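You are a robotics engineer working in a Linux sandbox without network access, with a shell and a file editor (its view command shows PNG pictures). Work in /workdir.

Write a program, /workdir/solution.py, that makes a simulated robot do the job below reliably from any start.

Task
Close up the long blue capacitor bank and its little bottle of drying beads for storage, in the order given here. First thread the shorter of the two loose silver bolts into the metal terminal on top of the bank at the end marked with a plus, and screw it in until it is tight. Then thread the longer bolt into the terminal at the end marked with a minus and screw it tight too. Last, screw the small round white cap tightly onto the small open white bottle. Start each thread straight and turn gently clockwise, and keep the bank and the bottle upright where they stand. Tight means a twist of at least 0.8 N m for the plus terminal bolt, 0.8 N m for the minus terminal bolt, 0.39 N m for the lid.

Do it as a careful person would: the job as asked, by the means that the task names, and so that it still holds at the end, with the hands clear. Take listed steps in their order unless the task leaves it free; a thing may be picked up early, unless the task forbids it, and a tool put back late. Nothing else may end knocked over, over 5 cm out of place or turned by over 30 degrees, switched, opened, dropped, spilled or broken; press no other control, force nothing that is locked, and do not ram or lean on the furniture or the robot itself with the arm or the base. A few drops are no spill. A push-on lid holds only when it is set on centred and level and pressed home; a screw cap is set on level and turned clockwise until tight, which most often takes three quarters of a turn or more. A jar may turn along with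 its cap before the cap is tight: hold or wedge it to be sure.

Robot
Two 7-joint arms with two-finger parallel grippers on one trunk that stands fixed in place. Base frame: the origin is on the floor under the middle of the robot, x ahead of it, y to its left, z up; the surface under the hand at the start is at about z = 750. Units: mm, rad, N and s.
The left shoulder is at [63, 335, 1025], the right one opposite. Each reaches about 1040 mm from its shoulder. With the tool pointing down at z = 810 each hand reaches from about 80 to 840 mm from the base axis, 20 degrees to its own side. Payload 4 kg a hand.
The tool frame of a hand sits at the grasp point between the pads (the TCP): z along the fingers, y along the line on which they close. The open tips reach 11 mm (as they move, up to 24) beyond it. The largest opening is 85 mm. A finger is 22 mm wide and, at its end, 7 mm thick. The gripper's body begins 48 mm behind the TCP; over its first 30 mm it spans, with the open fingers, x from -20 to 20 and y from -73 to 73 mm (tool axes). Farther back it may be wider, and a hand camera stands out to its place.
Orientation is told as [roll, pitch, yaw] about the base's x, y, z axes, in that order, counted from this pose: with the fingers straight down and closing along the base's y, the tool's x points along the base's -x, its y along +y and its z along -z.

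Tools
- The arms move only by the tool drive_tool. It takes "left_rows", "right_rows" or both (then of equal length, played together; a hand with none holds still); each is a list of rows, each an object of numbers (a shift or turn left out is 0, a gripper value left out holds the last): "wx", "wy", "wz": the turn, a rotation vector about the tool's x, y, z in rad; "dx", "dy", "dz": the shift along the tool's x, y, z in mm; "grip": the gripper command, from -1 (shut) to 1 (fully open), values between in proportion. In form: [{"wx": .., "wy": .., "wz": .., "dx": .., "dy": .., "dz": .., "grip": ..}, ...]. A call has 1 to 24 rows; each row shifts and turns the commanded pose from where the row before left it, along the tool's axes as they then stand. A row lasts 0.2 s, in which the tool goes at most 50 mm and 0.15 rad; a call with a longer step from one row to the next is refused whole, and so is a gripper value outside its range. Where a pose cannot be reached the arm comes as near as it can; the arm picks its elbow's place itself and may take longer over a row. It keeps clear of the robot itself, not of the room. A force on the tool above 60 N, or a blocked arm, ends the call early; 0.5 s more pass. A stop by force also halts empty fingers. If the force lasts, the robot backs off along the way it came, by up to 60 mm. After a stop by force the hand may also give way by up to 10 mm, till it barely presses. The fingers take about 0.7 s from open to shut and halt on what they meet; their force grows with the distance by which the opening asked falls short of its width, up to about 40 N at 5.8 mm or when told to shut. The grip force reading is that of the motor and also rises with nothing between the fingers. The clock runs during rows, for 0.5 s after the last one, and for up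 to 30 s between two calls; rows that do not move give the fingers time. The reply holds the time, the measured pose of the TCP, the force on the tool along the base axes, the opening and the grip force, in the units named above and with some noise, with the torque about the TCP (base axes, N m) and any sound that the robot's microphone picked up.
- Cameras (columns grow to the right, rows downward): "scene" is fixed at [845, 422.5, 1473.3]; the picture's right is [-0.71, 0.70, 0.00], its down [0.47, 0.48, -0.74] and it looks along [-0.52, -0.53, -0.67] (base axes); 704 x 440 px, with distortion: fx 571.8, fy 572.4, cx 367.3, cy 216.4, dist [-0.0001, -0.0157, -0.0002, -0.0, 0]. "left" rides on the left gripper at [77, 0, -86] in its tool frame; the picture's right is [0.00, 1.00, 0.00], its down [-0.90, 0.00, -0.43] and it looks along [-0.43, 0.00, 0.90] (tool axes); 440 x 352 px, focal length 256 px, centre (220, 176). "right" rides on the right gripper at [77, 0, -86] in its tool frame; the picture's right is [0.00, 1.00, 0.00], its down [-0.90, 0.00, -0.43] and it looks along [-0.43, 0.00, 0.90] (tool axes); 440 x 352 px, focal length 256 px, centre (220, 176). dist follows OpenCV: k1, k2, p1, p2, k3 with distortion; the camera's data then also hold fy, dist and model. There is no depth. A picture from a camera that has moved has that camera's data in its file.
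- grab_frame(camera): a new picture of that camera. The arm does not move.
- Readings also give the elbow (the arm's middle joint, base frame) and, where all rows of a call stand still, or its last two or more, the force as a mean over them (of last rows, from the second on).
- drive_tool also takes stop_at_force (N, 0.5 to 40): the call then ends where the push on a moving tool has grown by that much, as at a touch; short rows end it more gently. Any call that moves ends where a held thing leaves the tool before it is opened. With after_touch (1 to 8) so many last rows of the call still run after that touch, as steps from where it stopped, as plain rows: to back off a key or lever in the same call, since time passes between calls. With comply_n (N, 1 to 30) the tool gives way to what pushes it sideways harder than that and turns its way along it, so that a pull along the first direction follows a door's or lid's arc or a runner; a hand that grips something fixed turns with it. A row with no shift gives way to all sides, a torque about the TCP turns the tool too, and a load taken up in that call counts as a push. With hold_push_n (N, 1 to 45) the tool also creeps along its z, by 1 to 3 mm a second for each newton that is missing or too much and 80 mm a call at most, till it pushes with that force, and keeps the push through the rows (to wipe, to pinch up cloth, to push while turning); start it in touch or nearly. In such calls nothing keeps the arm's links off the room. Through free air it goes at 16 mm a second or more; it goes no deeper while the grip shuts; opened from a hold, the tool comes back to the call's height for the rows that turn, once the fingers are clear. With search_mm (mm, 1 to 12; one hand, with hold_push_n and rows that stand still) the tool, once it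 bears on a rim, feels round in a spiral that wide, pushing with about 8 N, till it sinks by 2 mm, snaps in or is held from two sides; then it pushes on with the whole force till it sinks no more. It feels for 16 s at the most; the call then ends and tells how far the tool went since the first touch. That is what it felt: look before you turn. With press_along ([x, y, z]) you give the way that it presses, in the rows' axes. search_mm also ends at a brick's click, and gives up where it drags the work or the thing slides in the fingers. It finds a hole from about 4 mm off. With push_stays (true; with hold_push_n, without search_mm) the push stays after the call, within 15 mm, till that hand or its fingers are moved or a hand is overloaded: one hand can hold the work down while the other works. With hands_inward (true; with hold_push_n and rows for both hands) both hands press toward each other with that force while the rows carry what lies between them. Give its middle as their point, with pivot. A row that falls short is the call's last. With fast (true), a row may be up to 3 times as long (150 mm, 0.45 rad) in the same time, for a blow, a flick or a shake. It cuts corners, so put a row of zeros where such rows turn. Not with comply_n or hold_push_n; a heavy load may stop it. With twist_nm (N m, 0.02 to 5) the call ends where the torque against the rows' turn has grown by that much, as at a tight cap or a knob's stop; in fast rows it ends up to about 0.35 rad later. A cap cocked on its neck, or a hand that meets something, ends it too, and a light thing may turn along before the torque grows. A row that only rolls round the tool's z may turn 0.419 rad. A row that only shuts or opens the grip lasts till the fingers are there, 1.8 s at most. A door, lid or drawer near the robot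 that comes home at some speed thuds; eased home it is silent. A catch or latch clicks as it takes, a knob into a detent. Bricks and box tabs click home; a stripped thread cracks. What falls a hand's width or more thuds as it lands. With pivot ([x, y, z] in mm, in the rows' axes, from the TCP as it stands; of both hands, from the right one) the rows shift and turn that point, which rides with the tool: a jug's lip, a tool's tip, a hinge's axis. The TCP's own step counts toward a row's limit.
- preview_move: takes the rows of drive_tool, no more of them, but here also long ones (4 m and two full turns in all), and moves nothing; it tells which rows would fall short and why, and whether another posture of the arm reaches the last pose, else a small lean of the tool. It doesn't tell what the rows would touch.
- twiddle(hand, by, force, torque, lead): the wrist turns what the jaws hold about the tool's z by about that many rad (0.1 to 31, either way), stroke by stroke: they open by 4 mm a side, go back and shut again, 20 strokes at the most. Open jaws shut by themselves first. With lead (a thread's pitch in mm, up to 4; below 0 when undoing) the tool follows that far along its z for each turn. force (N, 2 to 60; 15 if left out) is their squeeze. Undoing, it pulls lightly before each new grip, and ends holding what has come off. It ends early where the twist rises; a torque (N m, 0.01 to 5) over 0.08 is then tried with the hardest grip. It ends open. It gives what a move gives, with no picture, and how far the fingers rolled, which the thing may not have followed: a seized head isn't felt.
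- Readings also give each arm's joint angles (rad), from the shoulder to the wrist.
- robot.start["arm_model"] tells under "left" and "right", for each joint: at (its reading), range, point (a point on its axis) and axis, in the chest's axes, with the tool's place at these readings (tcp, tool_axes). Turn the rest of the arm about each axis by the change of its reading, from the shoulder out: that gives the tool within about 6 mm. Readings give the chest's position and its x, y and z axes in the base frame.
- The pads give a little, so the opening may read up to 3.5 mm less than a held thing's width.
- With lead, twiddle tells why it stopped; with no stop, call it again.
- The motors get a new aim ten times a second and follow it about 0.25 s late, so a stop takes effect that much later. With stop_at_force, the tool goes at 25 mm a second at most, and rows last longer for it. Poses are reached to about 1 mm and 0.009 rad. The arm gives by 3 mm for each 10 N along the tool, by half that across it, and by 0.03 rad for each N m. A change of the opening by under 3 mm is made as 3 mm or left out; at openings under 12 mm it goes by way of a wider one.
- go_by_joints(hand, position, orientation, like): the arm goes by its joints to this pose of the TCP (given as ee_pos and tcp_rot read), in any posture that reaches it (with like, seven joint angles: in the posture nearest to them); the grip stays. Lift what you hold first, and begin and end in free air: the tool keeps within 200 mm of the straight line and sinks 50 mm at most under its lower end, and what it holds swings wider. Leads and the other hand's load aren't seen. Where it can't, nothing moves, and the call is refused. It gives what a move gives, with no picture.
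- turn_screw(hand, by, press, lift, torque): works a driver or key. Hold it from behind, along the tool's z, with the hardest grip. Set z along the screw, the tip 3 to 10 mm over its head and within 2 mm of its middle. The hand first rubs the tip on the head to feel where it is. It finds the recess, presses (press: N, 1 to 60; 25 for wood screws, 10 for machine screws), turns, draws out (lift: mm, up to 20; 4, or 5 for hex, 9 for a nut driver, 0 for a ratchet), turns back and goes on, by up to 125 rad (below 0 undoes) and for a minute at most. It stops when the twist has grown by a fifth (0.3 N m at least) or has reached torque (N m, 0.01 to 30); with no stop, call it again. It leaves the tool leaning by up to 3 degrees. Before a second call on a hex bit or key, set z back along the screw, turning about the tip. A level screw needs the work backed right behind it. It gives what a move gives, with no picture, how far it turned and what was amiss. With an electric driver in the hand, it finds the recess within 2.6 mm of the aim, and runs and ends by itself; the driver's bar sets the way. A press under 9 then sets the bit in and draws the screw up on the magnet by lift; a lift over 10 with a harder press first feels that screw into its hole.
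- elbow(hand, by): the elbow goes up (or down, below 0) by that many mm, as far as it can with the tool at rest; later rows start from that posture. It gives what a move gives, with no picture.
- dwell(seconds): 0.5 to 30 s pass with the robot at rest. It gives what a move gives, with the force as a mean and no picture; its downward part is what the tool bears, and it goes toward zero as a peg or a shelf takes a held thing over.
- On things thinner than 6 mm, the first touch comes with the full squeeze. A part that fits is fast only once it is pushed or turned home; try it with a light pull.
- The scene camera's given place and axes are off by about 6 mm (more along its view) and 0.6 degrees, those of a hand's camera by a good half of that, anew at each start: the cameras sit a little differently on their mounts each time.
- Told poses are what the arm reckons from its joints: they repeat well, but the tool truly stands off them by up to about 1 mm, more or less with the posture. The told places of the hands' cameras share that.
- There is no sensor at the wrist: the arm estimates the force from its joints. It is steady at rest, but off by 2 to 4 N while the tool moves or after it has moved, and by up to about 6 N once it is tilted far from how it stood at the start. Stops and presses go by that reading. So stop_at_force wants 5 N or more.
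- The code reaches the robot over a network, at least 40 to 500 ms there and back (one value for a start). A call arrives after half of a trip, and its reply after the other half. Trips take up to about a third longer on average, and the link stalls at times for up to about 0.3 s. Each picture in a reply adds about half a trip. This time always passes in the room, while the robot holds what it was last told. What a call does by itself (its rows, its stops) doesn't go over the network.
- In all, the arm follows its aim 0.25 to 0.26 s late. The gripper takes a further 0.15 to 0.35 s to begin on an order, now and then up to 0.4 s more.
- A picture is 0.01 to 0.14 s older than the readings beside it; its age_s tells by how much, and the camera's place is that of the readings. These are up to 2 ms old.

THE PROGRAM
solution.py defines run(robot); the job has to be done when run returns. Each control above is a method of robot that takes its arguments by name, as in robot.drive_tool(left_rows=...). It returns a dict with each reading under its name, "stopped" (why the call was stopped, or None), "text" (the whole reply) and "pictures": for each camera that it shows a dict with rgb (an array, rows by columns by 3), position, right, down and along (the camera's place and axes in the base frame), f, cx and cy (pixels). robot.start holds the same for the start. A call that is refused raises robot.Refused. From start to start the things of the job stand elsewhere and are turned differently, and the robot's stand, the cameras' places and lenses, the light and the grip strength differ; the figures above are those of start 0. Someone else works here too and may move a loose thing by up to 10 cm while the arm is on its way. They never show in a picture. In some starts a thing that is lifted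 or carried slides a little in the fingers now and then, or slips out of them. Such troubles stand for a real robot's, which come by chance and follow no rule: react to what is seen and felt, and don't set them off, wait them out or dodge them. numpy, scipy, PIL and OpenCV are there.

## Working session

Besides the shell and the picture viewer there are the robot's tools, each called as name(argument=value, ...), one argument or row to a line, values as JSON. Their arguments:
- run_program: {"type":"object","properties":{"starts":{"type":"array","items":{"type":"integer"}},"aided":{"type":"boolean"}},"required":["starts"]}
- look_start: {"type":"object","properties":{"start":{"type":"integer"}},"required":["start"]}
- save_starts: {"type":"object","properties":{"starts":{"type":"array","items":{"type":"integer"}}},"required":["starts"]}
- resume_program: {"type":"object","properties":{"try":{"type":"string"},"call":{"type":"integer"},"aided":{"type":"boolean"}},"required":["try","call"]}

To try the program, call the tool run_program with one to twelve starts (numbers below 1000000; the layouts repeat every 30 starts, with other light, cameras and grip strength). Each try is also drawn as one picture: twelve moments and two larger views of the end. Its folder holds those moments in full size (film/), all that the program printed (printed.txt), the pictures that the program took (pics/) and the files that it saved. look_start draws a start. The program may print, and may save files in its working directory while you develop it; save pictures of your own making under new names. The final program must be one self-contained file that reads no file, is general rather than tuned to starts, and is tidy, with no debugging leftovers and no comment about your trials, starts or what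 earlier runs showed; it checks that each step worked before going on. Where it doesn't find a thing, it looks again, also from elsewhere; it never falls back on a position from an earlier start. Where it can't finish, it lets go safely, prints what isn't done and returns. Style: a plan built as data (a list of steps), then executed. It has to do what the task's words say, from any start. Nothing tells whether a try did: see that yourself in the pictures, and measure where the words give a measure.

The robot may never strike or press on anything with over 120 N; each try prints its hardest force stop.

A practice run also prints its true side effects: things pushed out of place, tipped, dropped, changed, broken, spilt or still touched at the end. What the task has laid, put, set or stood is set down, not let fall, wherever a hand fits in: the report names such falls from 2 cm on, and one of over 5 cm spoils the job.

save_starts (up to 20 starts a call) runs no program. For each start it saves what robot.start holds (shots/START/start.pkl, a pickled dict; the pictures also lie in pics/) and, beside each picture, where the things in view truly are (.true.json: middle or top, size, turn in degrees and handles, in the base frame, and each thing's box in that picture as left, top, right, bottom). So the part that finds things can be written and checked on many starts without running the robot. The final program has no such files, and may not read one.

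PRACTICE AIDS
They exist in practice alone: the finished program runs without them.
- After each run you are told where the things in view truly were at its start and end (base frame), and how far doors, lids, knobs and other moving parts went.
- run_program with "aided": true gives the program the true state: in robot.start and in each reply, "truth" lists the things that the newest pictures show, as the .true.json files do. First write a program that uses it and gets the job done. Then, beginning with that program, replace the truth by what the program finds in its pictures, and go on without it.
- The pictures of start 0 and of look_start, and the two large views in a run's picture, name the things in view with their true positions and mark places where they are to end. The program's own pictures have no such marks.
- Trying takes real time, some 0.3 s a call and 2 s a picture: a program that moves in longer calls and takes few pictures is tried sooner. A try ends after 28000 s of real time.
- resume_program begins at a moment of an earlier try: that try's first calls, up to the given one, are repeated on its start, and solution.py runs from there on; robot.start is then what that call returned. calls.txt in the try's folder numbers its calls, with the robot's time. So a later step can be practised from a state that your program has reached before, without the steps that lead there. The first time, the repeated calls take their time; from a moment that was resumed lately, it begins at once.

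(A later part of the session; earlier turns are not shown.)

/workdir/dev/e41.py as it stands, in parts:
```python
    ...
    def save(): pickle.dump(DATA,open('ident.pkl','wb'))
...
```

run_program(
  starts=[378,379,380,381,382,383,384,385,386,387,388,389],
)

```text
start 378: the program ran to its end; ended at 1427 s after 651 calls; force stops 0; side effects: none; picture: runs/091_start378/film.png
truly, at the start (base frame, mm): supercapacitor bank middle [614.0, -49.0, 821.0], turned -106.0 degrees; silica gel bottle middle [371.0, 342.0, 782.0], turned -150.0 degrees; plus terminal bolt middle [380.0, -130.0, 776.0], turned 90.0 degrees; minus terminal bolt middle [380.0, 30.0, 784.0], turned 90.0 degrees; plus terminal nut middle [380.0, -130.0, 765.0], turned to 90.0 degrees (shut 0.0, open 7862.0); plus terminal washer middle [380.0, -130.0, 758.0], slid to -0.2 (shut 0.0, open 27.0); minus terminal nut middle [380.0, 30.0, 765.0], turned to 90.0 degrees (shut 0.0, open 12470.0); minus terminal washer middle [380.0, 30.0, 758.0], slid to -0.2 (shut 0.0, open 43.0); lid middle [370.0, 170.0, 756.0], turned 90.0 degrees; insulating tape middle [620.0, 200.0, 759.0], turned 90.0 degrees; steel parts dish middle [650.0, 395.0, 771.0], turned 90.0 degrees; round battery middle [715.0, 290.0, 757.0], turned 78.0 degrees; nine-volt battery middle [718.0, 215.0, 774.0], turned 75.0 degrees; nine-volt battery middle [730.0, 165.0, 774.0], turned 100.0 degrees; round battery middle [750.0, 290.0, 757.0], turned 98.0 degrees
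truly, at the end (base frame, mm): supercapacitor bank middle [614.0, -49.0, 821.0], turned -106.0 degrees; silica gel bottle middle [373.0, 342.0, 782.0], turned -150.0 degrees; black box lid middle [626.0, -534.0, 813.0], turned 105.0 degrees; black storage box middle [626.0, -534.0, 789.0], turned 105.0 degrees; disc case lid middle [628.0, -540.0, 760.0], turned to -0.0 degrees (shut 0.0, open 175.0); clear disc case middle [628.0, -540.0, 754.0], turned 105.0 degrees; lid middle [373.0, 342.0, 812.0], turned -142.0 degrees; steel parts dish middle [650.0, 395.0, 771.0], turned 90.0 degrees; minus terminal bolt middle [567.0, -210.0, 919.0], turned 158.0 degrees; yellow duster middle [752.0, 587.0, 751.0], its own corners [[855.0, 487.0, 751.0], [854.0, 684.0, 751.0], [656.0, 684.0, 751.0], [657.0, 487.0, 752.0]], 100% lying open; minus terminal nut middle [567.0, -210.0, 900.0], turned to 90.0 degrees (shut 0.0, open 12470.0); minus terminal washer middle [567.0, -210.0, 894.0], slid to -0.1 (shut 0.0, open 43.0)
truly, parts that move: plus terminal nut turns from 0 (shut) to 7862 (open) degrees: 90 at the start, 90 to 90 on the way, 90 at the end; plus terminal washer slides from 0 (shut) to 27 (open) mm: -0.2 at the start, -0.2 to 0 on the way, -0.1 at the end; minus terminal nut turns from 0 (shut) to 12470 (open) degrees: 90 at the start, 90 to 90 on the way, 90 at the end; minus terminal washer slides from 0 (shut) to 43 (open) mm: -0.2 at the start, -0.2 to 0 on the way, -0.1 at the end; disc case lid turns from 0 (shut) to 175 (open) degrees: -0 at the start, -0 to -0 on the way, -0 at the end; black probe-end clip lever turns from 0 (shut) to 38 (open) degrees: 3.1 at the start, 3.1 to 3.1 on the way, 3.1 at the end; minus spring washer slides from 0 (shut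) to 44 (open) mm: 0.3 at the start, 0.3 to 0.3 on the way, 0.3 at the end; multimeter hold button slides from 0 (shut) to 2 (open) mm: -0 at the start, -0 to -0 on the way, -0 at the end
Both bolts and the cap are screwed on.

start 379: the program ran to its end; ended at 1464 s after 660 calls; force stops 0; side effects: none; picture: runs/091_start379/film.png
truly, at the start (base frame, mm): supercapacitor bank middle [638.0, -70.0, 821.0], turned -94.0 degrees; silica gel bottle middle [502.0, 380.0, 782.0], turned -71.0 degrees; plus terminal bolt middle [430.0, -130.0, 776.0], turned 90.0 degrees; minus terminal bolt middle [430.0, 30.0, 784.0], turned 90.0 degrees; plus terminal nut middle [430.0, -130.0, 765.0], turned to 90.0 degrees (shut 0.0, open 7862.0); plus terminal washer middle [430.0, -130.0, 758.0], slid to -0.2 (shut 0.0, open 27.0); lid middle [420.0, 170.0, 756.0], turned 90.0 degrees; minus terminal nut middle [430.0, 30.0, 765.0], turned to 90.0 degrees (shut 0.0, open 12470.0); minus terminal washer middle [430.0, 30.0, 758.0], slid to -0.2 (shut 0.0, open 43.0); steel parts dish middle [700.0, 395.0, 771.0], turned 90.0 degrees; insulating tape middle [670.0, 200.0, 759.0], turned 90.0 degrees; round battery middle [765.0, 290.0, 757.0], turned 78.0 degrees; nine-volt battery middle [768.0, 215.0, 774.0], turned 75.0 degrees; pen pot middle [645.0, 620.0, 799.0], turned 90.0 degrees
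truly, at the end (base frame, mm): supercapacitor bank middle [637.0, -71.0, 821.0], turned -93.0 degrees; silica gel bottle middle [501.0, 380.0, 782.0], turned -67.0 degrees; black box lid middle [676.0, -534.0, 813.0], turned 105.0 degrees; pen pot middle [645.0, 620.0, 799.0], turned 90.0 degrees; lid middle [501.0, 380.0, 812.0], turned -135.0 degrees; black storage box middle [676.0, -534.0, 789.0], turned 105.0 degrees; disc case lid middle [678.0, -540.0, 760.0], turned to -0.0 degrees (shut 0.0, open 175.0); clear disc case middle [678.0, -540.0, 754.0], turned 105.0 degrees; minus terminal bolt middle [627.0, -237.0, 919.0], turned 167.0 degrees; minus terminal nut middle [627.0, -237.0, 900.0], turned to 90.0 degrees (shut 0.0, open 12470.0); minus spring washer middle [627.0, -237.0, 896.0], slid to 0.3 (shut 0.0, open 44.0); minus terminal washer middle [627.0, -237.0, 894.0], slid to -0.1 (shut 0.0, open 43.0); steel parts dish middle [700.0, 395.0, 771.0], turned 90.0 degrees; yellow duster middle [802.0, 587.0, 751.0], its own corners [[905.0, 487.0, 751.0], [904.0, 684.0, 751.0], [706.0, 684.0, 751.0], [707.0, 487.0, 752.0]], 100% lying open
truly, parts that move: plus terminal nut turns from 0 (shut) to 7862 (open) degrees: 90 at the start, 90 to 90 on the way, 90 at the end; plus terminal washer slides from 0 (shut) to 27 (open) mm: -0.2 at the start, -0.2 to -0 on the way, -0.1 at the end; minus terminal nut turns from 0 (shut) to 12470 (open) degrees: 90 at the start, 90 to 90 on the way, 90 at the end; minus terminal washer slides from 0 (shut) to 43 (open) mm: -0.2 at the start, -0.2 to 0 on the way, -0.1 at the end; disc case lid turns from 0 (shut) to 175 (open) degrees: -0 at the start, -0 to -0 on the way, -0 at the end; black probe-end clip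 lever turns from 0 (shut) to 38 (open) degrees: 3.1 at the start, 3.1 to 3.1 on the way, 3.1 at the end; minus spring washer slides from 0 (shut) to 44 (open) mm: 0.3 at the start, 0.3 to 0.3 on the way, 0.3 at the end; multimeter hold button slides from 0 (shut) to 2 (open) mm: -0 at the start, -0 to -0 on the way, -0 at the end
Both bolts and the cap are screwed on.

start 380: the program ran to its end; ended at 2511 s after 1001 calls; force stops 0; side effects: none; picture: runs/091_start380/film.png
truly, at the start (base frame, mm): supercapacitor bank middle [574.0, -140.0, 821.0], turned -98.0 degrees; silica gel bottle middle [377.0, 322.0, 782.0], turned -8.0 degrees; plus terminal bolt middle [430.0, -180.0, 776.0], turned 90.0 degrees; minus terminal bolt middle [430.0, -20.0, 784.0], turned 90.0 degrees; plus terminal nut middle [430.0, -180.0, 765.0], turned to 90.0 degrees (shut 0.0, open 7862.0); plus terminal washer middle [430.0, -180.0, 758.0], slid to -0.2 (shut 0.0, open 27.0); minus terminal nut middle [430.0, -20.0, 765.0], turned to 90.0 degrees (shut 0.0, open 12470.0); minus terminal washer middle [430.0, -20.0, 758.0], slid to -0.2 (shut 0.0, open 43.0); lid middle [420.0, 120.0, 756.0], turned 90.0 degrees
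truly, at the end (base frame, mm): supercapacitor bank middle [574.0, -140.0, 821.0], turned -99.0 degrees; silica gel bottle middle [377.0, 322.0, 782.0], turned -8.0 degrees; black box lid middle [676.0, -584.0, 813.0], turned 105.0 degrees; minus terminal bolt middle [549.0, -305.0, 919.0], turned -65.0 degrees; minus terminal nut middle [549.0, -305.0, 900.0], turned to 90.0 degrees (shut 0.0, open 12470.0); minus terminal washer middle [549.0, -305.0, 894.0], slid to -0.1 (shut 0.0, open 43.0); black storage box middle [676.0, -584.0, 789.0], turned 105.0 degrees; disc case lid middle [678.0, -590.0, 760.0], turned to -0.0 degrees (shut 0.0, open 175.0); clear disc case middle [678.0, -590.0, 754.0], turned 105.0 degrees; lid middle [377.0, 322.0, 812.0], turned -142.0 degrees
truly, parts that move: plus terminal nut turns from 0 (shut) to 7862 (open) degrees: 90 at the start, 90 to 90 on the way, 90 at the end; plus terminal washer slides from 0 (shut) to 27 (open) mm: -0.2 at the start, -0.2 to 0 on the way, -0.1 at the end; minus terminal nut turns from 0 (shut) to 12470 (open) degrees: 90 at the start, 90 to 90 on the way, 90 at the end; minus terminal washer slides from 0 (shut) to 43 (open) mm: -0.2 at the start, -0.2 to -0 on the way, -0.1 at the end; disc case lid turns from 0 (shut) to 175 (open) degrees: -0 at the start, -0 to -0 on the way, -0 at the end; black probe-end clip lever turns from 0 (shut) to 38 (open) degrees: 3.1 at the start, 3.1 to 3.1 on the way, 3.1 at the end; multimeter hold button slides from 0 (shut) to 2 (open) mm: -0 at the start, -0 to -0 on the way, -0 at the end; minus spring washer slides from 0 (shut) to 44 (open) mm: 0.3 at the start, 0.3 to 0.3 on the way, 0.3 at the end
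Could not thread the short bolt into the plus terminal: the right hand was stopped in row 6 (right hand): the held thing left the tool; the commanded pose is now the measured one.
Could not thread the long bolt into the minus terminal: the right hand was stopped in row 8 (right hand): the held thing left the tool; the commanded pose is now the measured one.
Could not stand the long bolt up if it lies: the right hand was stopped in row 14 (right hand): the held thing left the tool; the commanded pose is now the measured one.
Could not thread the long bolt into the minus terminal: the right hand was stopped in row 8 (right hand): the held thing left the tool; the commanded pose is now the measured one.
Both bolts and the cap are screwed on.

start 381: the program ran to its end; ended at 1491 s after 665 calls; force stops 0; side effects: none; picture: runs/091_start381/film.png
truly, at the start (base frame, mm): supercapacitor bank middle [555.0, -84.0, 821.0], turned 112.0 degrees; silica gel bottle middle [379.0, 286.0, 782.0], turned -143.0 degrees; plus terminal bolt middle [380.0, -130.0, 776.0], turned 90.0 degrees; minus terminal bolt middle [380.0, 30.0, 784.0], turned 90.0 degrees; plus terminal nut middle [380.0, -130.0, 765.0], turned to 90.0 degrees (shut 0.0, open 7862.0); plus terminal washer middle [380.0, -130.0, 758.0], slid to -0.2 (shut 0.0, open 27.0); minus terminal nut middle [380.0, 30.0, 765.0], turned to 90.0 degrees (shut 0.0, open 12470.0); minus terminal washer middle [380.0, 30.0, 758.0], slid to -0.2 (shut 0.0, open 43.0); lid middle [370.0, 170.0, 756.0], turned 90.0 degrees
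truly, at the end (base frame, mm): supercapacitor bank middle [555.0, -83.0, 821.0], turned 111.0 degrees; silica gel bottle middle [376.0, 283.0, 782.0], turned -150.0 degrees; black box lid middle [626.0, -534.0, 813.0], turned 105.0 degrees; pen pot middle [595.0, 620.0, 799.0], turned 90.0 degrees; black storage box middle [626.0, -534.0, 789.0], turned 105.0 degrees; disc case lid middle [628.0, -540.0, 760.0], turned to -0.0 degrees (shut 0.0, open 175.0); clear disc case middle [628.0, -540.0, 754.0], turned 105.0 degrees; steel parts dish middle [650.0, 395.0, 771.0], turned 90.0 degrees; plus terminal bolt middle [612.0, -232.0, 911.0], turned 171.0 degrees; lid middle [376.0, 283.0, 812.0], turned -116.0 degrees; plus terminal nut middle [612.0, -232.0, 900.0], turned to 90.0 degrees (shut 0.0, open 7862.0); yellow duster middle [752.0, 587.0, 751.0], its own corners [[855.0, 487.0, 751.0], [854.0, 684.0, 751.0], [655.0, 684.0, 751.0], [657.0, 487.0, 752.0]], 100% lying open; plus terminal washer middle [612.0, -232.0, 894.0], slid to -0.1 (shut 0.0, open 27.0)
truly, parts that move: plus terminal nut turns from 0 (shut) to 7862 (open) degrees: 90 at the start, 90 to 90 on the way, 90 at the end; plus terminal washer slides from 0 (shut) to 27 (open) mm: -0.2 at the start, -0.2 to -0 on the way, -0.1 at the end; minus terminal nut turns from 0 (shut) to 12470 (open) degrees: 90 at the start, 90 to 90 on the way, 90 at the end; minus terminal washer slides from 0 (shut) to 43 (open) mm: -0.2 at the start, -0.2 to 0 on the way, -0.1 at the end; disc case lid turns from 0 (shut) to 175 (open) degrees: -0 at the start, -0 to -0 on the way, -0 at the end; multimeter range dial turns from 0 (shut) to 180 (open) degrees: 54 at the start, 54 to 54 on the way, 54 at the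 end; minus spring washer slides from 0 (shut) to 44 (open) mm: 0.3 at the start, 0.3 to 0.3 on the way, 0.3 at the end; multimeter hold button slides from 0 (shut) to 2 (open) mm: -0 at the start, -0 to -0 on the way, -0 at the end
Both bolts and the cap are screwed on.

start 382: the program ran to its end; ended at 1527 s after 604 calls; force stops 0; side effects: none; picture: runs/091_start382/film.png
truly, at the start (base frame, mm): supercapacitor bank middle [402.0, -132.0, 821.0], turned -95.0 degrees; silica gel bottle middle [399.0, 238.0, 782.0], turned 130.0 degrees; lid middle [320.0, 120.0, 756.0], turned 90.0 degrees; insulating tape middle [570.0, 150.0, 759.0], turned 90.0 degrees; minus terminal bolt middle [330.0, -20.0, 784.0], turned 90.0 degrees; plus terminal bolt middle [330.0, -180.0, 776.0], turned 90.0 degrees; minus terminal nut middle [330.0, -20.0, 765.0], turned to 90.0 degrees (shut 0.0, open 12470.0); minus terminal washer middle [330.0, -20.0, 758.0], slid to -0.2 (shut 0.0, open 43.0); plus terminal washer middle [330.0, -180.0, 758.0], slid to -0.2 (shut 0.0, open 27.0); nine-volt battery middle [668.0, 165.0, 774.0], turned 75.0 degrees; nine-volt battery middle [680.0, 115.0, 774.0], turned 100.0 degrees; steel parts dish middle [600.0, 345.0, 771.0], turned 90.0 degrees; round battery middle [665.0, 240.0, 757.0], turned 78.0 degrees
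truly, at the end (base frame, mm): supercapacitor bank middle [400.0, -130.0, 821.0], turned -97.0 degrees; silica gel bottle middle [398.0, 239.0, 782.0], turned 122.0 degrees; black box lid middle [576.0, -584.0, 813.0], turned 105.0 degrees; pen pot middle [545.0, 570.0, 799.0], turned 90.0 degrees; disc case lid middle [578.0, -590.0, 760.0], turned to -0.0 degrees (shut 0.0, open 175.0); clear disc case middle [578.0, -590.0, 754.0], turned 105.0 degrees; minus terminal bolt middle [379.0, -296.0, 919.0], turned 135.0 degrees; minus terminal nut middle [379.0, -296.0, 900.0], turned to 90.0 degrees (shut 0.0, open 12470.0); minus spring washer middle [379.0, -296.0, 896.0], slid to 0.3 (shut 0.0, open 44.0); minus terminal washer middle [379.0, -296.0, 894.0], slid to -0.1 (shut 0.0, open 43.0); yellow duster middle [702.0, 537.0, 751.0], its own corners [[805.0, 437.0, 751.0], [804.0, 634.0, 751.0], [606.0, 634.0, 751.0], [607.0, 437.0, 752.0]], 100% lying open; steel parts dish middle [600.0, 345.0, 771.0], turned 90.0 degrees; red test probe middle [722.0, -453.0, 758.0], turned 89.0 degrees; black test probe middle [678.0, -393.0, 756.0], turned 57.0 degrees; black probe lead middle [722.0, -443.0, 754.0]; power adapter middle [814.0, -622.0, 791.0], turned 65.0 degrees
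truly, parts that move: minus terminal nut turns from 0 (shut) to 12470 (open) degrees: 90 at the start, 90 to 90 on the way, 90 at the end; minus terminal washer slides from 0 (shut) to 43 (open) mm: -0.2 at the start, -0.2 to 0 on the way, -0.1 at the end; plus terminal washer slides from 0 (shut) to 27 (open) mm: -0.2 at the start, -0.2 to 0 on the way, -0.1 at the end; disc case lid turns from 0 (shut) to 175 (open) degrees: -0 at the start, -0 to -0 on the way, -0 at the end; power strip switch turns from -11 (shut) to 11 (open) degrees: -11 at the start, -11 to -11 on the way, -11 at the end; multimeter range dial turns from 0 (shut) to 180 (open) degrees: 54 at the start, 54 to 54 on the way, 54 at the end; multimeter hold button slides from 0 (shut) to 2 (open) mm: -0 at the start, -0 to -0 on the way, -0 at the end; black probe-end clip lever turns from 0 (shut) to 38 (open) degrees: 3.1 at the start, 3.1 to 3.1 on the way, 3.1 at the end
Could not find the short bolt: the short bolt is not to be seen.
Both bolts and the cap are screwed on.

start 383: the program ran to its end; ended at 1689 s after 693 calls; force stops 0; side effects: none; picture: runs/091_start383/film.png
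truly, at the start (base frame, mm): supercapacitor bank middle [550.0, -137.0, 821.0], turned 96.0 degrees; silica gel bottle middle [400.0, 419.0, 782.0], turned -19.0 degrees; minus terminal bolt middle [380.0, -20.0, 784.0], turned 90.0 degrees; plus terminal bolt middle [380.0, -180.0, 776.0], turned 90.0 degrees; minus terminal nut middle [380.0, -20.0, 765.0], turned to 90.0 degrees (shut 0.0, open 12470.0); minus terminal washer middle [380.0, -20.0, 758.0], slid to -0.2 (shut 0.0, open 43.0); plus terminal washer middle [380.0, -180.0, 758.0], slid to -0.2 (shut 0.0, open 27.0); lid middle [370.0, 120.0, 756.0], turned 90.0 degrees
truly, at the end (base frame, mm): supercapacitor bank middle [551.0, -137.0, 821.0], turned 94.0 degrees; silica gel bottle middle [400.0, 419.0, 782.0], turned -18.0 degrees; black box lid middle [626.0, -584.0, 813.0], turned 105.0 degrees; lid middle [400.0, 419.0, 812.0], turned -126.0 degrees; black storage box middle [626.0, -584.0, 789.0], turned 105.0 degrees; plus terminal bolt middle [560.0, -296.0, 911.0], turned 169.0 degrees; disc case lid middle [628.0, -590.0, 760.0], turned to -0.0 degrees (shut 0.0, open 175.0); plus terminal nut middle [560.0, -296.0, 900.0], turned to 90.0 degrees (shut 0.0, open 7862.0); clear disc case middle [628.0, -590.0, 754.0], turned 105.0 degrees; plus terminal washer middle [560.0, -296.0, 894.0], slid to -0.1 (shut 0.0, open 27.0); blank disc middle [713.0, -721.0, 811.0], turned -150.0 degrees; blank disc middle [713.0, -720.0, 809.0], turned 170.0 degrees; blank disc middle [713.0, -720.0, 807.0], turned 90.0 degrees; shrink-wrapped pack of blank discs middle [714.0, -721.0, 782.0], turned 90.0 degrees; offcut of white wire middle [694.0, -769.0, 778.0]; disc spindle middle [714.0, -721.0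, 804.0], turned 90.0 degrees
truly, parts that move: minus terminal nut turns from 0 (shut) to 12470 (open) degrees: 90 at the start, 90 to 90 on the way, 90 at the end; minus terminal washer slides from 0 (shut) to 43 (open) mm: -0.2 at the start, -0.2 to -0 on the way, -0.1 at the end; plus terminal washer slides from 0 (shut) to 27 (open) mm: -0.2 at the start, -0.2 to -0 on the way, -0.1 at the end; disc case lid turns from 0 (shut) to 175 (open) degrees: -0 at the start, -0 to -0 on the way, -0 at the end; plus terminal nut turns from 0 (shut) to 7862 (open) degrees: 90 at the start, 90 to 90 on the way, 90 at the end; black probe-end clip lever turns from 0 (shut) to 38 (open) degrees: 3.1 at the start, 3.1 to 3.1 on the way, 3.1 at the end; red probe-end clip lever turns from 0 (shut) to 38 (open) degrees: 3.4 at the start, 3.4 to 3.4 on the way, 3.4 at the end; multimeter range dial turns from 0 (shut) to 180 (open) degrees: 54 at the start, 54 to 54 on the way, 54 at the end
Both bolts and the cap are screwed on.

start 384: the program ran to its end; ended at 1452 s after 685 calls; force stops 0; side effects: none; picture: runs/091_start384/film.png
truly, at the start (base frame, mm): supercapacitor bank middle [632.0, -206.0, 821.0], turned 71.0 degrees; silica gel bottle middle [495.0, 333.0, 782.0], turned 98.0 degrees; plus terminal bolt middle [430.0, -230.0, 776.0], turned 90.0 degrees; minus terminal bolt middle [430.0, -70.0, 784.0], turned 90.0 degrees; lid middle [420.0, 70.0, 756.0], turned 90.0 degrees; plus terminal nut middle [430.0, -230.0, 765.0], turned to 90.0 degrees (shut 0.0, open 7862.0); plus terminal washer middle [430.0, -230.0, 758.0], slid to -0.2 (shut 0.0, open 27.0); minus terminal nut middle [430.0, -70.0, 765.0], turned to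 90.0 degrees (shut 0.0, open 12470.0); minus terminal washer middle [430.0, -70.0, 758.0], slid to -0.2 (shut 0.0, open 43.0); insulating tape middle [670.0, 100.0, 759.0], turned 90.0 degrees; steel parts dish middle [700.0, 295.0, 771.0], turned 90.0 degrees
truly, at the end (base frame, mm): supercapacitor bank middle [632.0, -206.0, 821.0], turned 70.0 degrees; silica gel bottle middle [495.0, 333.0, 782.0], turned 88.0 degrees; plus terminal bolt middle [578.0, -355.0, 911.0], turned 174.0 degrees; plus terminal nut middle [578.0, -355.0, 900.0], turned to 90.0 degrees (shut 0.0, open 7862.0); plus terminal washer middle [578.0, -355.0, 894.0], slid to -0.1 (shut 0.0, open 27.0); black box lid middle [676.0, -634.0, 813.0], turned 105.0 degrees; pen pot middle [645.0, 520.0, 799.0], turned 90.0 degrees; black storage box middle [676.0, -634.0, 789.0], turned 105.0 degrees; lid middle [495.0, 333.0, 812.0], turned -142.0 degrees; disc case lid middle [678.0, -640.0, 760.0], turned to -0.0 degrees (shut 0.0, open 175.0); clear disc case middle [678.0, -640.0, 754.0], turned 105.0 degrees; black test probe middle [778.0, -443.0, 756.0], turned 57.0 degrees
truly, parts that move: plus terminal nut turns from 0 (shut) to 7862 (open) degrees: 90 at the start, 90 to 90 on the way, 90 at the end; plus terminal washer slides from 0 (shut) to 27 (open) mm: -0.2 at the start, -0.2 to -0 on the way, -0.1 at the end; minus terminal nut turns from 0 (shut) to 12470 (open) degrees: 90 at the start, 90 to 90 on the way, 90 at the end; minus terminal washer slides from 0 (shut) to 43 (open) mm: -0.2 at the start, -0.2 to 0 on the way, -0.1 at the end; disc case lid turns from 0 (shut) to 175 (open) degrees: -0 at the start, -0 to -0 on the way, -0 at the end; multimeter hold button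 slides from 0 (shut) to 2 (open) mm: -0 at the start, -0 to -0 on the way, -0 at the end; black probe-end clip lever turns from 0 (shut) to 38 (open) degrees: 3.1 at the start, 3.1 to 3.1 on the way, 3.1 at the end; minus spring washer slides from 0 (shut) to 44 (open) mm: 0.3 at the start, 0.3 to 0.3 on the way, 0.3 at the end
Both bolts and the cap are screwed on.

start 385: the program ran to its end; ended at 1393 s after 619 calls; force stops 0; side effects: none; picture: runs/091_start385/film.png
truly, at the start (base frame, mm): supercapacitor bank middle [477.0, -152.0, 821.0], turned -91.0 degrees; silica gel bottle middle [309.0, 406.0, 782.0], turned -63.0 degrees; minus terminal bolt middle [330.0, -20.0, 784.0], turned 90.0 degrees; plus terminal bolt middle [330.0, -180.0, 776.0], turned 90.0 degrees; minus terminal nut middle [330.0, -20.0, 765.0], turned to 90.0 degrees (shut 0.0, open 12470.0); minus terminal washer middle [330.0, -20.0, 758.0], slid to -0.2 (shut 0.0, open 43.0); plus terminal nut middle [330.0, -180.0, 765.0], turned to 90.0 degrees (shut 0.0, open 7862.0); plus terminal washer middle [330.0, -180.0, 758.0], slid to -0.2 (shut 0.0, open 27.0); lid middle [320.0, 120.0, 756.0], turned 90.0 degrees; insulating tape middle [570.0, 150.0, 759.0], turned 90.0 degrees
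truly, at the end (base frame, mm): supercapacitor bank middle [477.0, -152.0, 821.0], turned -92.0 degrees; silica gel bottle middle [309.0, 404.0, 782.0], turned -76.0 degrees; black box lid middle [576.0, -584.0, 813.0], turned 105.0 degrees; minus terminal bolt middle [472.0, -319.0, 919.0], turned 145.0 degrees; minus terminal nut middle [472.0, -319.0, 900.0], turned to 90.0 degrees (shut 0.0, open 12470.0); minus terminal washer middle [472.0, -319.0, 894.0], slid to -0.1 (shut 0.0, open 43.0); disc case lid middle [578.0, -590.0, 760.0], turned to -0.0 degrees (shut 0.0, open 175.0); clear disc case middle [578.0, -590.0, 754.0], turned 105.0 degrees; lid middle [309.0, 404.0, 812.0], turned -125.0 degrees; steel parts dish middle [600.0, 345.0, 771.0], turned 90.0 degrees; red test probe middle [722.0, -453.0, 758.0], turned 89.0 degrees; black test probe middle [678.0, -393.0, 756.0], turned 57.0 degrees; black probe lead middle [722.0, -443.0, 754.0]
truly, parts that move: minus terminal nut turns from 0 (shut) to 12470 (open) degrees: 90 at the start, 90 to 90 on the way, 90 at the end; minus terminal washer slides from 0 (shut) to 43 (open) mm: -0.2 at the start, -0.2 to -0 on the way, -0.1 at the end; plus terminal nut turns from 0 (shut) to 7862 (open) degrees: 90 at the start, 90 to 90 on the way, 90 at the end; plus terminal washer slides from 0 (shut) to 27 (open) mm: -0.2 at the start, -0.2 to -0 on the way, -0.1 at the end; multimeter range dial turns from 0 (shut) to 180 (open) degrees: 54 at the start, 54 to 54 on the way, 54 at the end; disc case lid turns from 0 (shut) to 175 (open) degrees: -0 at the start, -0 to -0 on the way, -0 at the end; multimeter hold button slides from 0 (shut) to 2 (open) mm: -0 at the start, -0 to -0 on the way, -0 at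 the end; black probe-end clip lever turns from 0 (shut) to 38 (open) degrees: 3.1 at the start, 3.1 to 3.1 on the way, 3.1 at the end
Both bolts and the cap are screwed on.

start 386: the program ran to its end; ended at 1744 s after 726 calls; force stops 0; side effects: none; picture: runs/091_start386/film.png
truly, at the start (base frame, mm): supercapacitor bank middle [512.0, -103.0, 821.0], turned 101.0 degrees; silica gel bottle middle [348.0, 341.0, 782.0], turned 140.0 degrees; steel parts dish middle [600.0, 395.0, 771.0], turned 90.0 degrees; insulating tape middle [570.0, 200.0, 759.0], turned 90.0 degrees; round battery middle [665.0, 290.0, 757.0], turned 78.0 degrees; nine-volt battery middle [668.0, 215.0, 774.0], turned 75.0 degrees; minus terminal bolt middle [330.0, 30.0, 784.0], turned 90.0 degrees; round battery middle [700.0, 290.0, 757.0], turned 98.0 degrees; plus terminal bolt middle [330.0, -130.0, 776.0], turned 90.0 degrees; lid middle [320.0, 170.0, 756.0], turned 90.0 degrees; nine-volt battery middle [680.0, 165.0, 774.0], turned 100.0 degrees; minus terminal nut middle [330.0, 30.0, 765.0], turned to 90.0 degrees (shut 0.0, open 12470.0); plus terminal nut middle [330.0, -130.0, 765.0], turned to 90.0 degrees (shut 0.0, open 7862.0); pen pot middle [545.0, 620.0, 799.0], turned 90.0 degrees; minus terminal washer middle [330.0, 30.0, 758.0], slid to -0.2 (shut 0.0, open 43.0); plus terminal washer middle [330.0, -130.0, 758.0], slid to -0.2 (shut 0.0, open 27.0)
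truly, at the end (base frame, mm): supercapacitor bank middle [511.0, -103.0, 821.0], turned 100.0 degrees; silica gel bottle middle [348.0, 340.0, 782.0], turned 131.0 degrees; black box lid middle [576.0, -534.0, 813.0], turned 105.0 degrees; pen pot middle [545.0, 620.0, 799.0], turned 90.0 degrees; black storage box middle [576.0, -534.0, 789.0], turned 105.0 degrees; disc case lid middle [578.0, -540.0, 760.0], turned to -0.0 degrees (shut 0.0, open 175.0); blank disc middle [663.0, -671.0, 811.0], turned -150.0 degrees; blank disc middle [663.0, -670.0, 809.0], turned 170.0 degrees; blank disc middle [663.0, -670.0, 807.0], turned 90.0 degrees; clear disc case middle [578.0, -540.0, 754.0], turned 105.0 degrees; shrink-wrapped pack of blank discs middle [664.0, -671.0, 782.0], turned 90.0 degrees; offcut of white wire middle [644.0, -719.0, 778.0]; plus terminal bolt middle [539.0, -259.0, 911.0], turned 164.0 degrees; disc spindle middle [664.0, -671.0, 804.0], turned 90.0 degrees; plus terminal nut middle [539.0, -259.0, 900.0], turned to 90.0 degrees (shut 0.0, open 7862.0); plus terminal washer middle [539.0, -259.0, 894.0], slid to -0.1 (shut 0.0, open 27.0)
truly, parts that move: minus terminal nut turns from 0 (shut) to 12470 (open) degrees: 90 at the start, 90 to 90 on the way, 90 at the end; plus terminal nut turns from 0 (shut) to 7862 (open) degrees: 90 at the start, 90 to 90 on the way, 90 at the end; minus terminal washer slides from 0 (shut) to 43 (open) mm: -0.2 at the start, -0.2 to 0 on the way, -0.1 at the end; plus terminal washer slides from 0 (shut) to 27 (open) mm: -0.2 at the start, -0.2 to -0 on the way, -0.1 at the end; disc case lid turns from 0 (shut) to 175 (open) degrees: -0 at the start, -0 to -0 on the way, -0 at the end; power strip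 switch turns from -11 (shut) to 11 (open) degrees: -11 at the start, -11 to -11 on the way, -11 at the end; black probe-end clip lever turns from 0 (shut) to 38 (open) degrees: 3.1 at the start, 3.1 to 3.1 on the way, 3.1 at the end; red probe-end clip lever turns from 0 (shut) to 38 (open) degrees: 3.4 at the start, 3.4 to 3.4 on the way, 3.4 at the end
Could not tighten the long bolt: the washer is not where it was.
Both bolts and the cap are screwed on.

start 387: the program ran to its end; ended at 423 s after 214 calls; force stops 0; side effects: none; picture: runs/091_start387/film.png
truly, at the start (base frame, mm): supercapacitor bank middle [840.0, 129.0, 821.0], turned -142.0 degrees; silica gel bottle middle [660.0, 375.0, 782.0], turned -59.0 degrees; steel parts dish middle [640.0, 562.0, 771.0], turned 135.0 degrees; lid middle [601.0, 205.0, 756.0], turned 135.0 degrees; pen pot middle [442.0, 682.0, 799.0], turned 135.0 degrees; insulating tape middle [757.0, 403.0, 759.0], turned 135.0 degrees
truly, at the end (base frame, mm): supercapacitor bank middle [840.0, 129.0, 821.0], turned -142.0 degrees; silica gel bottle middle [660.0, 375.0, 782.0], turned -59.0 degrees; pen pot middle [442.0, 682.0, 799.0], turned 135.0 degrees; steel parts dish middle [640.0, 562.0, 771.0], turned 135.0 degrees; yellow duster middle [577.0, 770.0, 751.0], its own corners [[720.0, 772.0, 751.0], [580.0, 911.0, 751.0], [440.0, 770.0, 751.0], [580.0, 632.0, 752.0]], 100% lying open; round battery middle [760.0, 534.0, 757.0], turned 123.0 degrees; round battery middle [785.0, 559.0, 757.0], turned 143.0 degrees; insulating tape middle [757.0, 403.0, 759.0], turned 135.0 degrees
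truly, parts that move: plus terminal nut turns from 0 (shut) to 7862 (open) degrees: 90 at the start, 90 to 90 on the way, 90 at the end; plus terminal washer slides from 0 (shut) to 27 (open) mm: -0.2 at the start, -0.2 to -0.2 on the way, -0.2 at the end; minus terminal nut turns from 0 (shut) to 12470 (open) degrees: 90 at the start, 90 to 90 on the way, 90 at the end; minus terminal washer slides from 0 (shut) to 43 (open) mm: -0.2 at the start, -0.2 to -0.2 on the way, -0.2 at the end; minus spring washer slides from 0 (shut) to 44 (open) mm: 0.3 at the start, 0.3 to 0.3 on the way, 0.3 at the end
Could not calibrate the right camera: the right hand cannot reach [ 643.  163. 1048.].
Could not calibrate the right camera: the right hand cannot reach [ 643.  162. 1048.].
Could not calibrate the right camera: the right hand cannot reach [ 642.  163. 1048.].
Could not calibrate the right camera: the right hand cannot reach [ 642.  163. 1048.].
Could not calibrate the right camera: the right hand cannot reach [ 643.  163. 1048.].
Could not calibrate the right camera: the right hand cannot reach [ 642.  162. 1048.].
Could not calibrate the right camera: the right hand cannot reach [ 642.  163. 1048.].
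Not done: calibrate the right camera; find the bank; read the signs on the bank; find the bottle; find the long bolt; find the short bolt; note what else is on the table; stand the short bolt up if it lies; stand the long bolt up if it lies; pick up the short bolt; thread the short bolt into the plus terminal; screw the short bolt in; tighten the short bolt; pick up the long bolt; thread the long bolt into the minus terminal; screw the long bolt in; tighten the long bolt; pick up the cap; set the cap on the bottle; take hold of the bottle; screw the cap tight.

start 388: the program ran to its end; ended at 1516 s after 727 calls; force stops 0; side effects: none; picture: runs/091_start388/film.png
truly, at the start (base frame, mm): supercapacitor bank middle [581.0, -121.0, 821.0], turned 106.0 degrees; silica gel bottle middle [348.0, 330.0, 782.0], turned 153.0 degrees; plus terminal bolt middle [380.0, -180.0, 776.0], turned 90.0 degrees; plus terminal nut middle [380.0, -180.0, 765.0], turned to 90.0 degrees (shut 0.0, open 7862.0); plus terminal washer middle [380.0, -180.0, 758.0], slid to -0.2 (shut 0.0, open 27.0); minus terminal bolt middle [380.0, -20.0, 784.0], turned 90.0 degrees; lid middle [370.0, 120.0, 756.0], turned 90.0 degrees; minus terminal nut middle [380.0, -20.0, 765.0], turned to 90.0 degrees (shut 0.0, open 12470.0); minus terminal washer middle [380.0, -20.0, 758.0], slid to -0.2 (shut 0.0, open 43.0); insulating tape middle [620.0, 150.0, 759.0], turned 90.0 degrees
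truly, at the end (base frame, mm): supercapacitor bank middle [582.0, -121.0, 821.0], turned 105.0 degrees; silica gel bottle middle [351.0, 331.0, 782.0], turned 148.0 degrees; black box lid middle [626.0, -584.0, 813.0], turned 105.0 degrees; pen pot middle [595.0, 570.0, 799.0], turned 90.0 degrees; black storage box middle [626.0, -584.0, 789.0], turned 105.0 degrees; disc case lid middle [628.0, -590.0, 760.0], turned to -0.0 degrees (shut 0.0, open 175.0); clear disc case middle [628.0, -590.0, 754.0], turned 105.0 degrees; lid middle [351.0, 331.0, 812.0], turned -141.0 degrees; plus terminal bolt middle [622.0, -274.0, 911.0], turned 172.0 degrees; plus terminal nut middle [622.0, -274.0, 900.0], turned to 90.0 degrees (shut 0.0, open 7862.0); plus terminal washer middle [622.0, -274.0, 894.0], slid to -0.1 (shut 0.0, open 27.0); steel parts dish middle [650.0, 345.0, 771.0], turned 90.0 degrees; yellow duster middle [752.0, 537.0, 751.0], its own corners [[855.0, 437.0, 751.0], [854.0, 634.0, 751.0], [655.0, 634.0, 751.0], [657.0, 437.0, 752.0]], 100% lying open; black test probe middle [728.0, -393.0, 756.0], turned 57.0 degrees; black probe lead middle [772.0, -443.0, 754.0]
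truly, parts that move: plus terminal nut turns from 0 (shut) to 7862 (open) degrees: 90 at the start, 90 to 90 on the way, 90 at the end; plus terminal washer slides from 0 (shut) to 27 (open) mm: -0.2 at the start, -0.2 to -0 on the way, -0.1 at the end; minus terminal nut turns from 0 (shut) to 12470 (open) degrees: 90 at the start, 90 to 90 on the way, 90 at the end; minus terminal washer slides from 0 (shut) to 43 (open) mm: -0.2 at the start, -0.2 to -0 on the way, -0.1 at the end; disc case lid turns from 0 (shut) to 175 (open) degrees: -0 at the start, -0 to -0 on the way, -0 at the end; black probe-end clip lever turns from 0 (shut) to 38 (open) degrees: 3.1 at the start, 3.1 to 3.1 on the way, 3.1 at the end; multimeter range dial turns from 0 (shut) to 180 (open) degrees: 54 at the start, 54 to 54 on the way, 54 at the end; red probe-end clip lever turns from 0 (shut) to 38 (open) degrees: 3.4 at the start, 3.4 to 3.4 on the way, 3.4 at the end
Could not find the cap: the cap is not to be seen.
The short bolt is as tight as both hands can turn it, but they felt only 0.79 N m.
Both bolts and the cap are screwed on.

start 389: the program ran to its end; ended at 1517 s after 647 calls; force stops 0; side effects: none; picture: runs/091_start389/film.png
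truly, at the start (base frame, mm): supercapacitor bank middle [503.0, -189.0, 821.0], turned -77.0 degrees; silica gel bottle middle [306.0, 142.0, 782.0], turned 15.0 degrees; plus terminal bolt middle [380.0, -230.0, 776.0], turned 90.0 degrees; plus terminal nut middle [380.0, -230.0, 765.0], turned to 90.0 degrees (shut 0.0, open 7862.0); minus terminal bolt middle [380.0, -70.0, 784.0], turned 90.0 degrees; plus terminal washer middle [380.0, -230.0, 758.0], slid to -0.2 (shut 0.0, open 27.0); minus terminal nut middle [380.0, -70.0, 765.0], turned to 90.0 degrees (shut 0.0, open 12470.0); lid middle [370.0, 70.0, 756.0], turned 90.0 degrees; minus terminal washer middle [380.0, -70.0, 758.0], slid to -0.2 (shut 0.0, open 43.0)
truly, at the end (base frame, mm): supercapacitor bank middle [502.0, -189.0, 821.0], turned -78.0 degrees; silica gel bottle middle [306.0, 141.0, 782.0], turned 15.0 degrees; minus terminal bolt middle [536.0, -352.0, 919.0], turned 101.0 degrees; black box lid middle [626.0, -634.0, 813.0], turned 105.0 degrees; minus terminal nut middle [536.0, -352.0, 900.0], turned to 90.0 degrees (shut 0.0, open 12470.0); minus spring washer middle [536.0, -352.0, 896.0], slid to 0.3 (shut 0.0, open 44.0); minus terminal washer middle [536.0, -352.0, 894.0], slid to -0.1 (shut 0.0, open 43.0); pen pot middle [595.0, 520.0, 799.0], turned 90.0 degrees; disc case lid middle [628.0, -640.0, 760.0], turned to -0.0 degrees (shut 0.0, open 175.0); clear disc case middle [628.0, -640.0, 754.0], turned 105.0 degrees; yellow duster middle [752.0, 487.0, 751.0], its own corners [[855.0, 387.0, 751.0], [854.0, 584.0, 751.0], [656.0, 584.0, 751.0], [657.0, 387.0, 752.0]], 100% lying open; steel parts dish middle [650.0, 295.0, 771.0], turned 90.0 degrees
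truly, parts that move: plus terminal nut turns from 0 (shut) to 7862 (open) degrees: 90 at the start, 90 to 90 on the way, 90 at the end; plus terminal washer slides from 0 (shut) to 27 (open) mm: -0.2 at the start, -0.2 to -0 on the way, -0.1 at the end; minus terminal nut turns from 0 (shut) to 12470 (open) degrees: 90 at the start, 90 to 90 on the way, 90 at the end; minus terminal washer slides from 0 (shut) to 43 (open) mm: -0.2 at the start, -0.2 to -0 on the way, -0.1 at the end; disc case lid turns from 0 (shut) to 175 (open) degrees: -0 at the start, -0 to -0 on the way, -0 at the end; red probe-end clip lever turns from 0 (shut) to 38 (open) degrees: 3.4 at the start, 3.4 to 3.4 on the way, 3.4 at the end; black probe-end clip lever turns from 0 (shut) to 38 (open) degrees: 3.1 at the start, 3.1 to 3.1 on the way, 3.1 at the end; multimeter range dial turns from 0 (shut) to 180 (open) degrees: 54 at the start, 54 to 54 on the way, 54 at the end
Both bolts and the cap are screwed on.
```

```bash
cd /workdir; python3 -c "
from PIL import Image, ImageDraw
ims=[]
for s in range(378,390):
    im=Image.open(f'runs/091_start{s}/film.png').convert('RGB').crop((0,600,640,1000))
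    ImageDraw.Draw(im).text((5,380),str(s),fill=(255,0,0))
    ims.append(im)
W=Image.new('RGB',(640*3,400*4))
for i,im in enumerate(ims): W.paste(im,((i%3)*640,(i//3)*400))
W.save('/tmp/m091.png')
"
```

```text
(no output)
```

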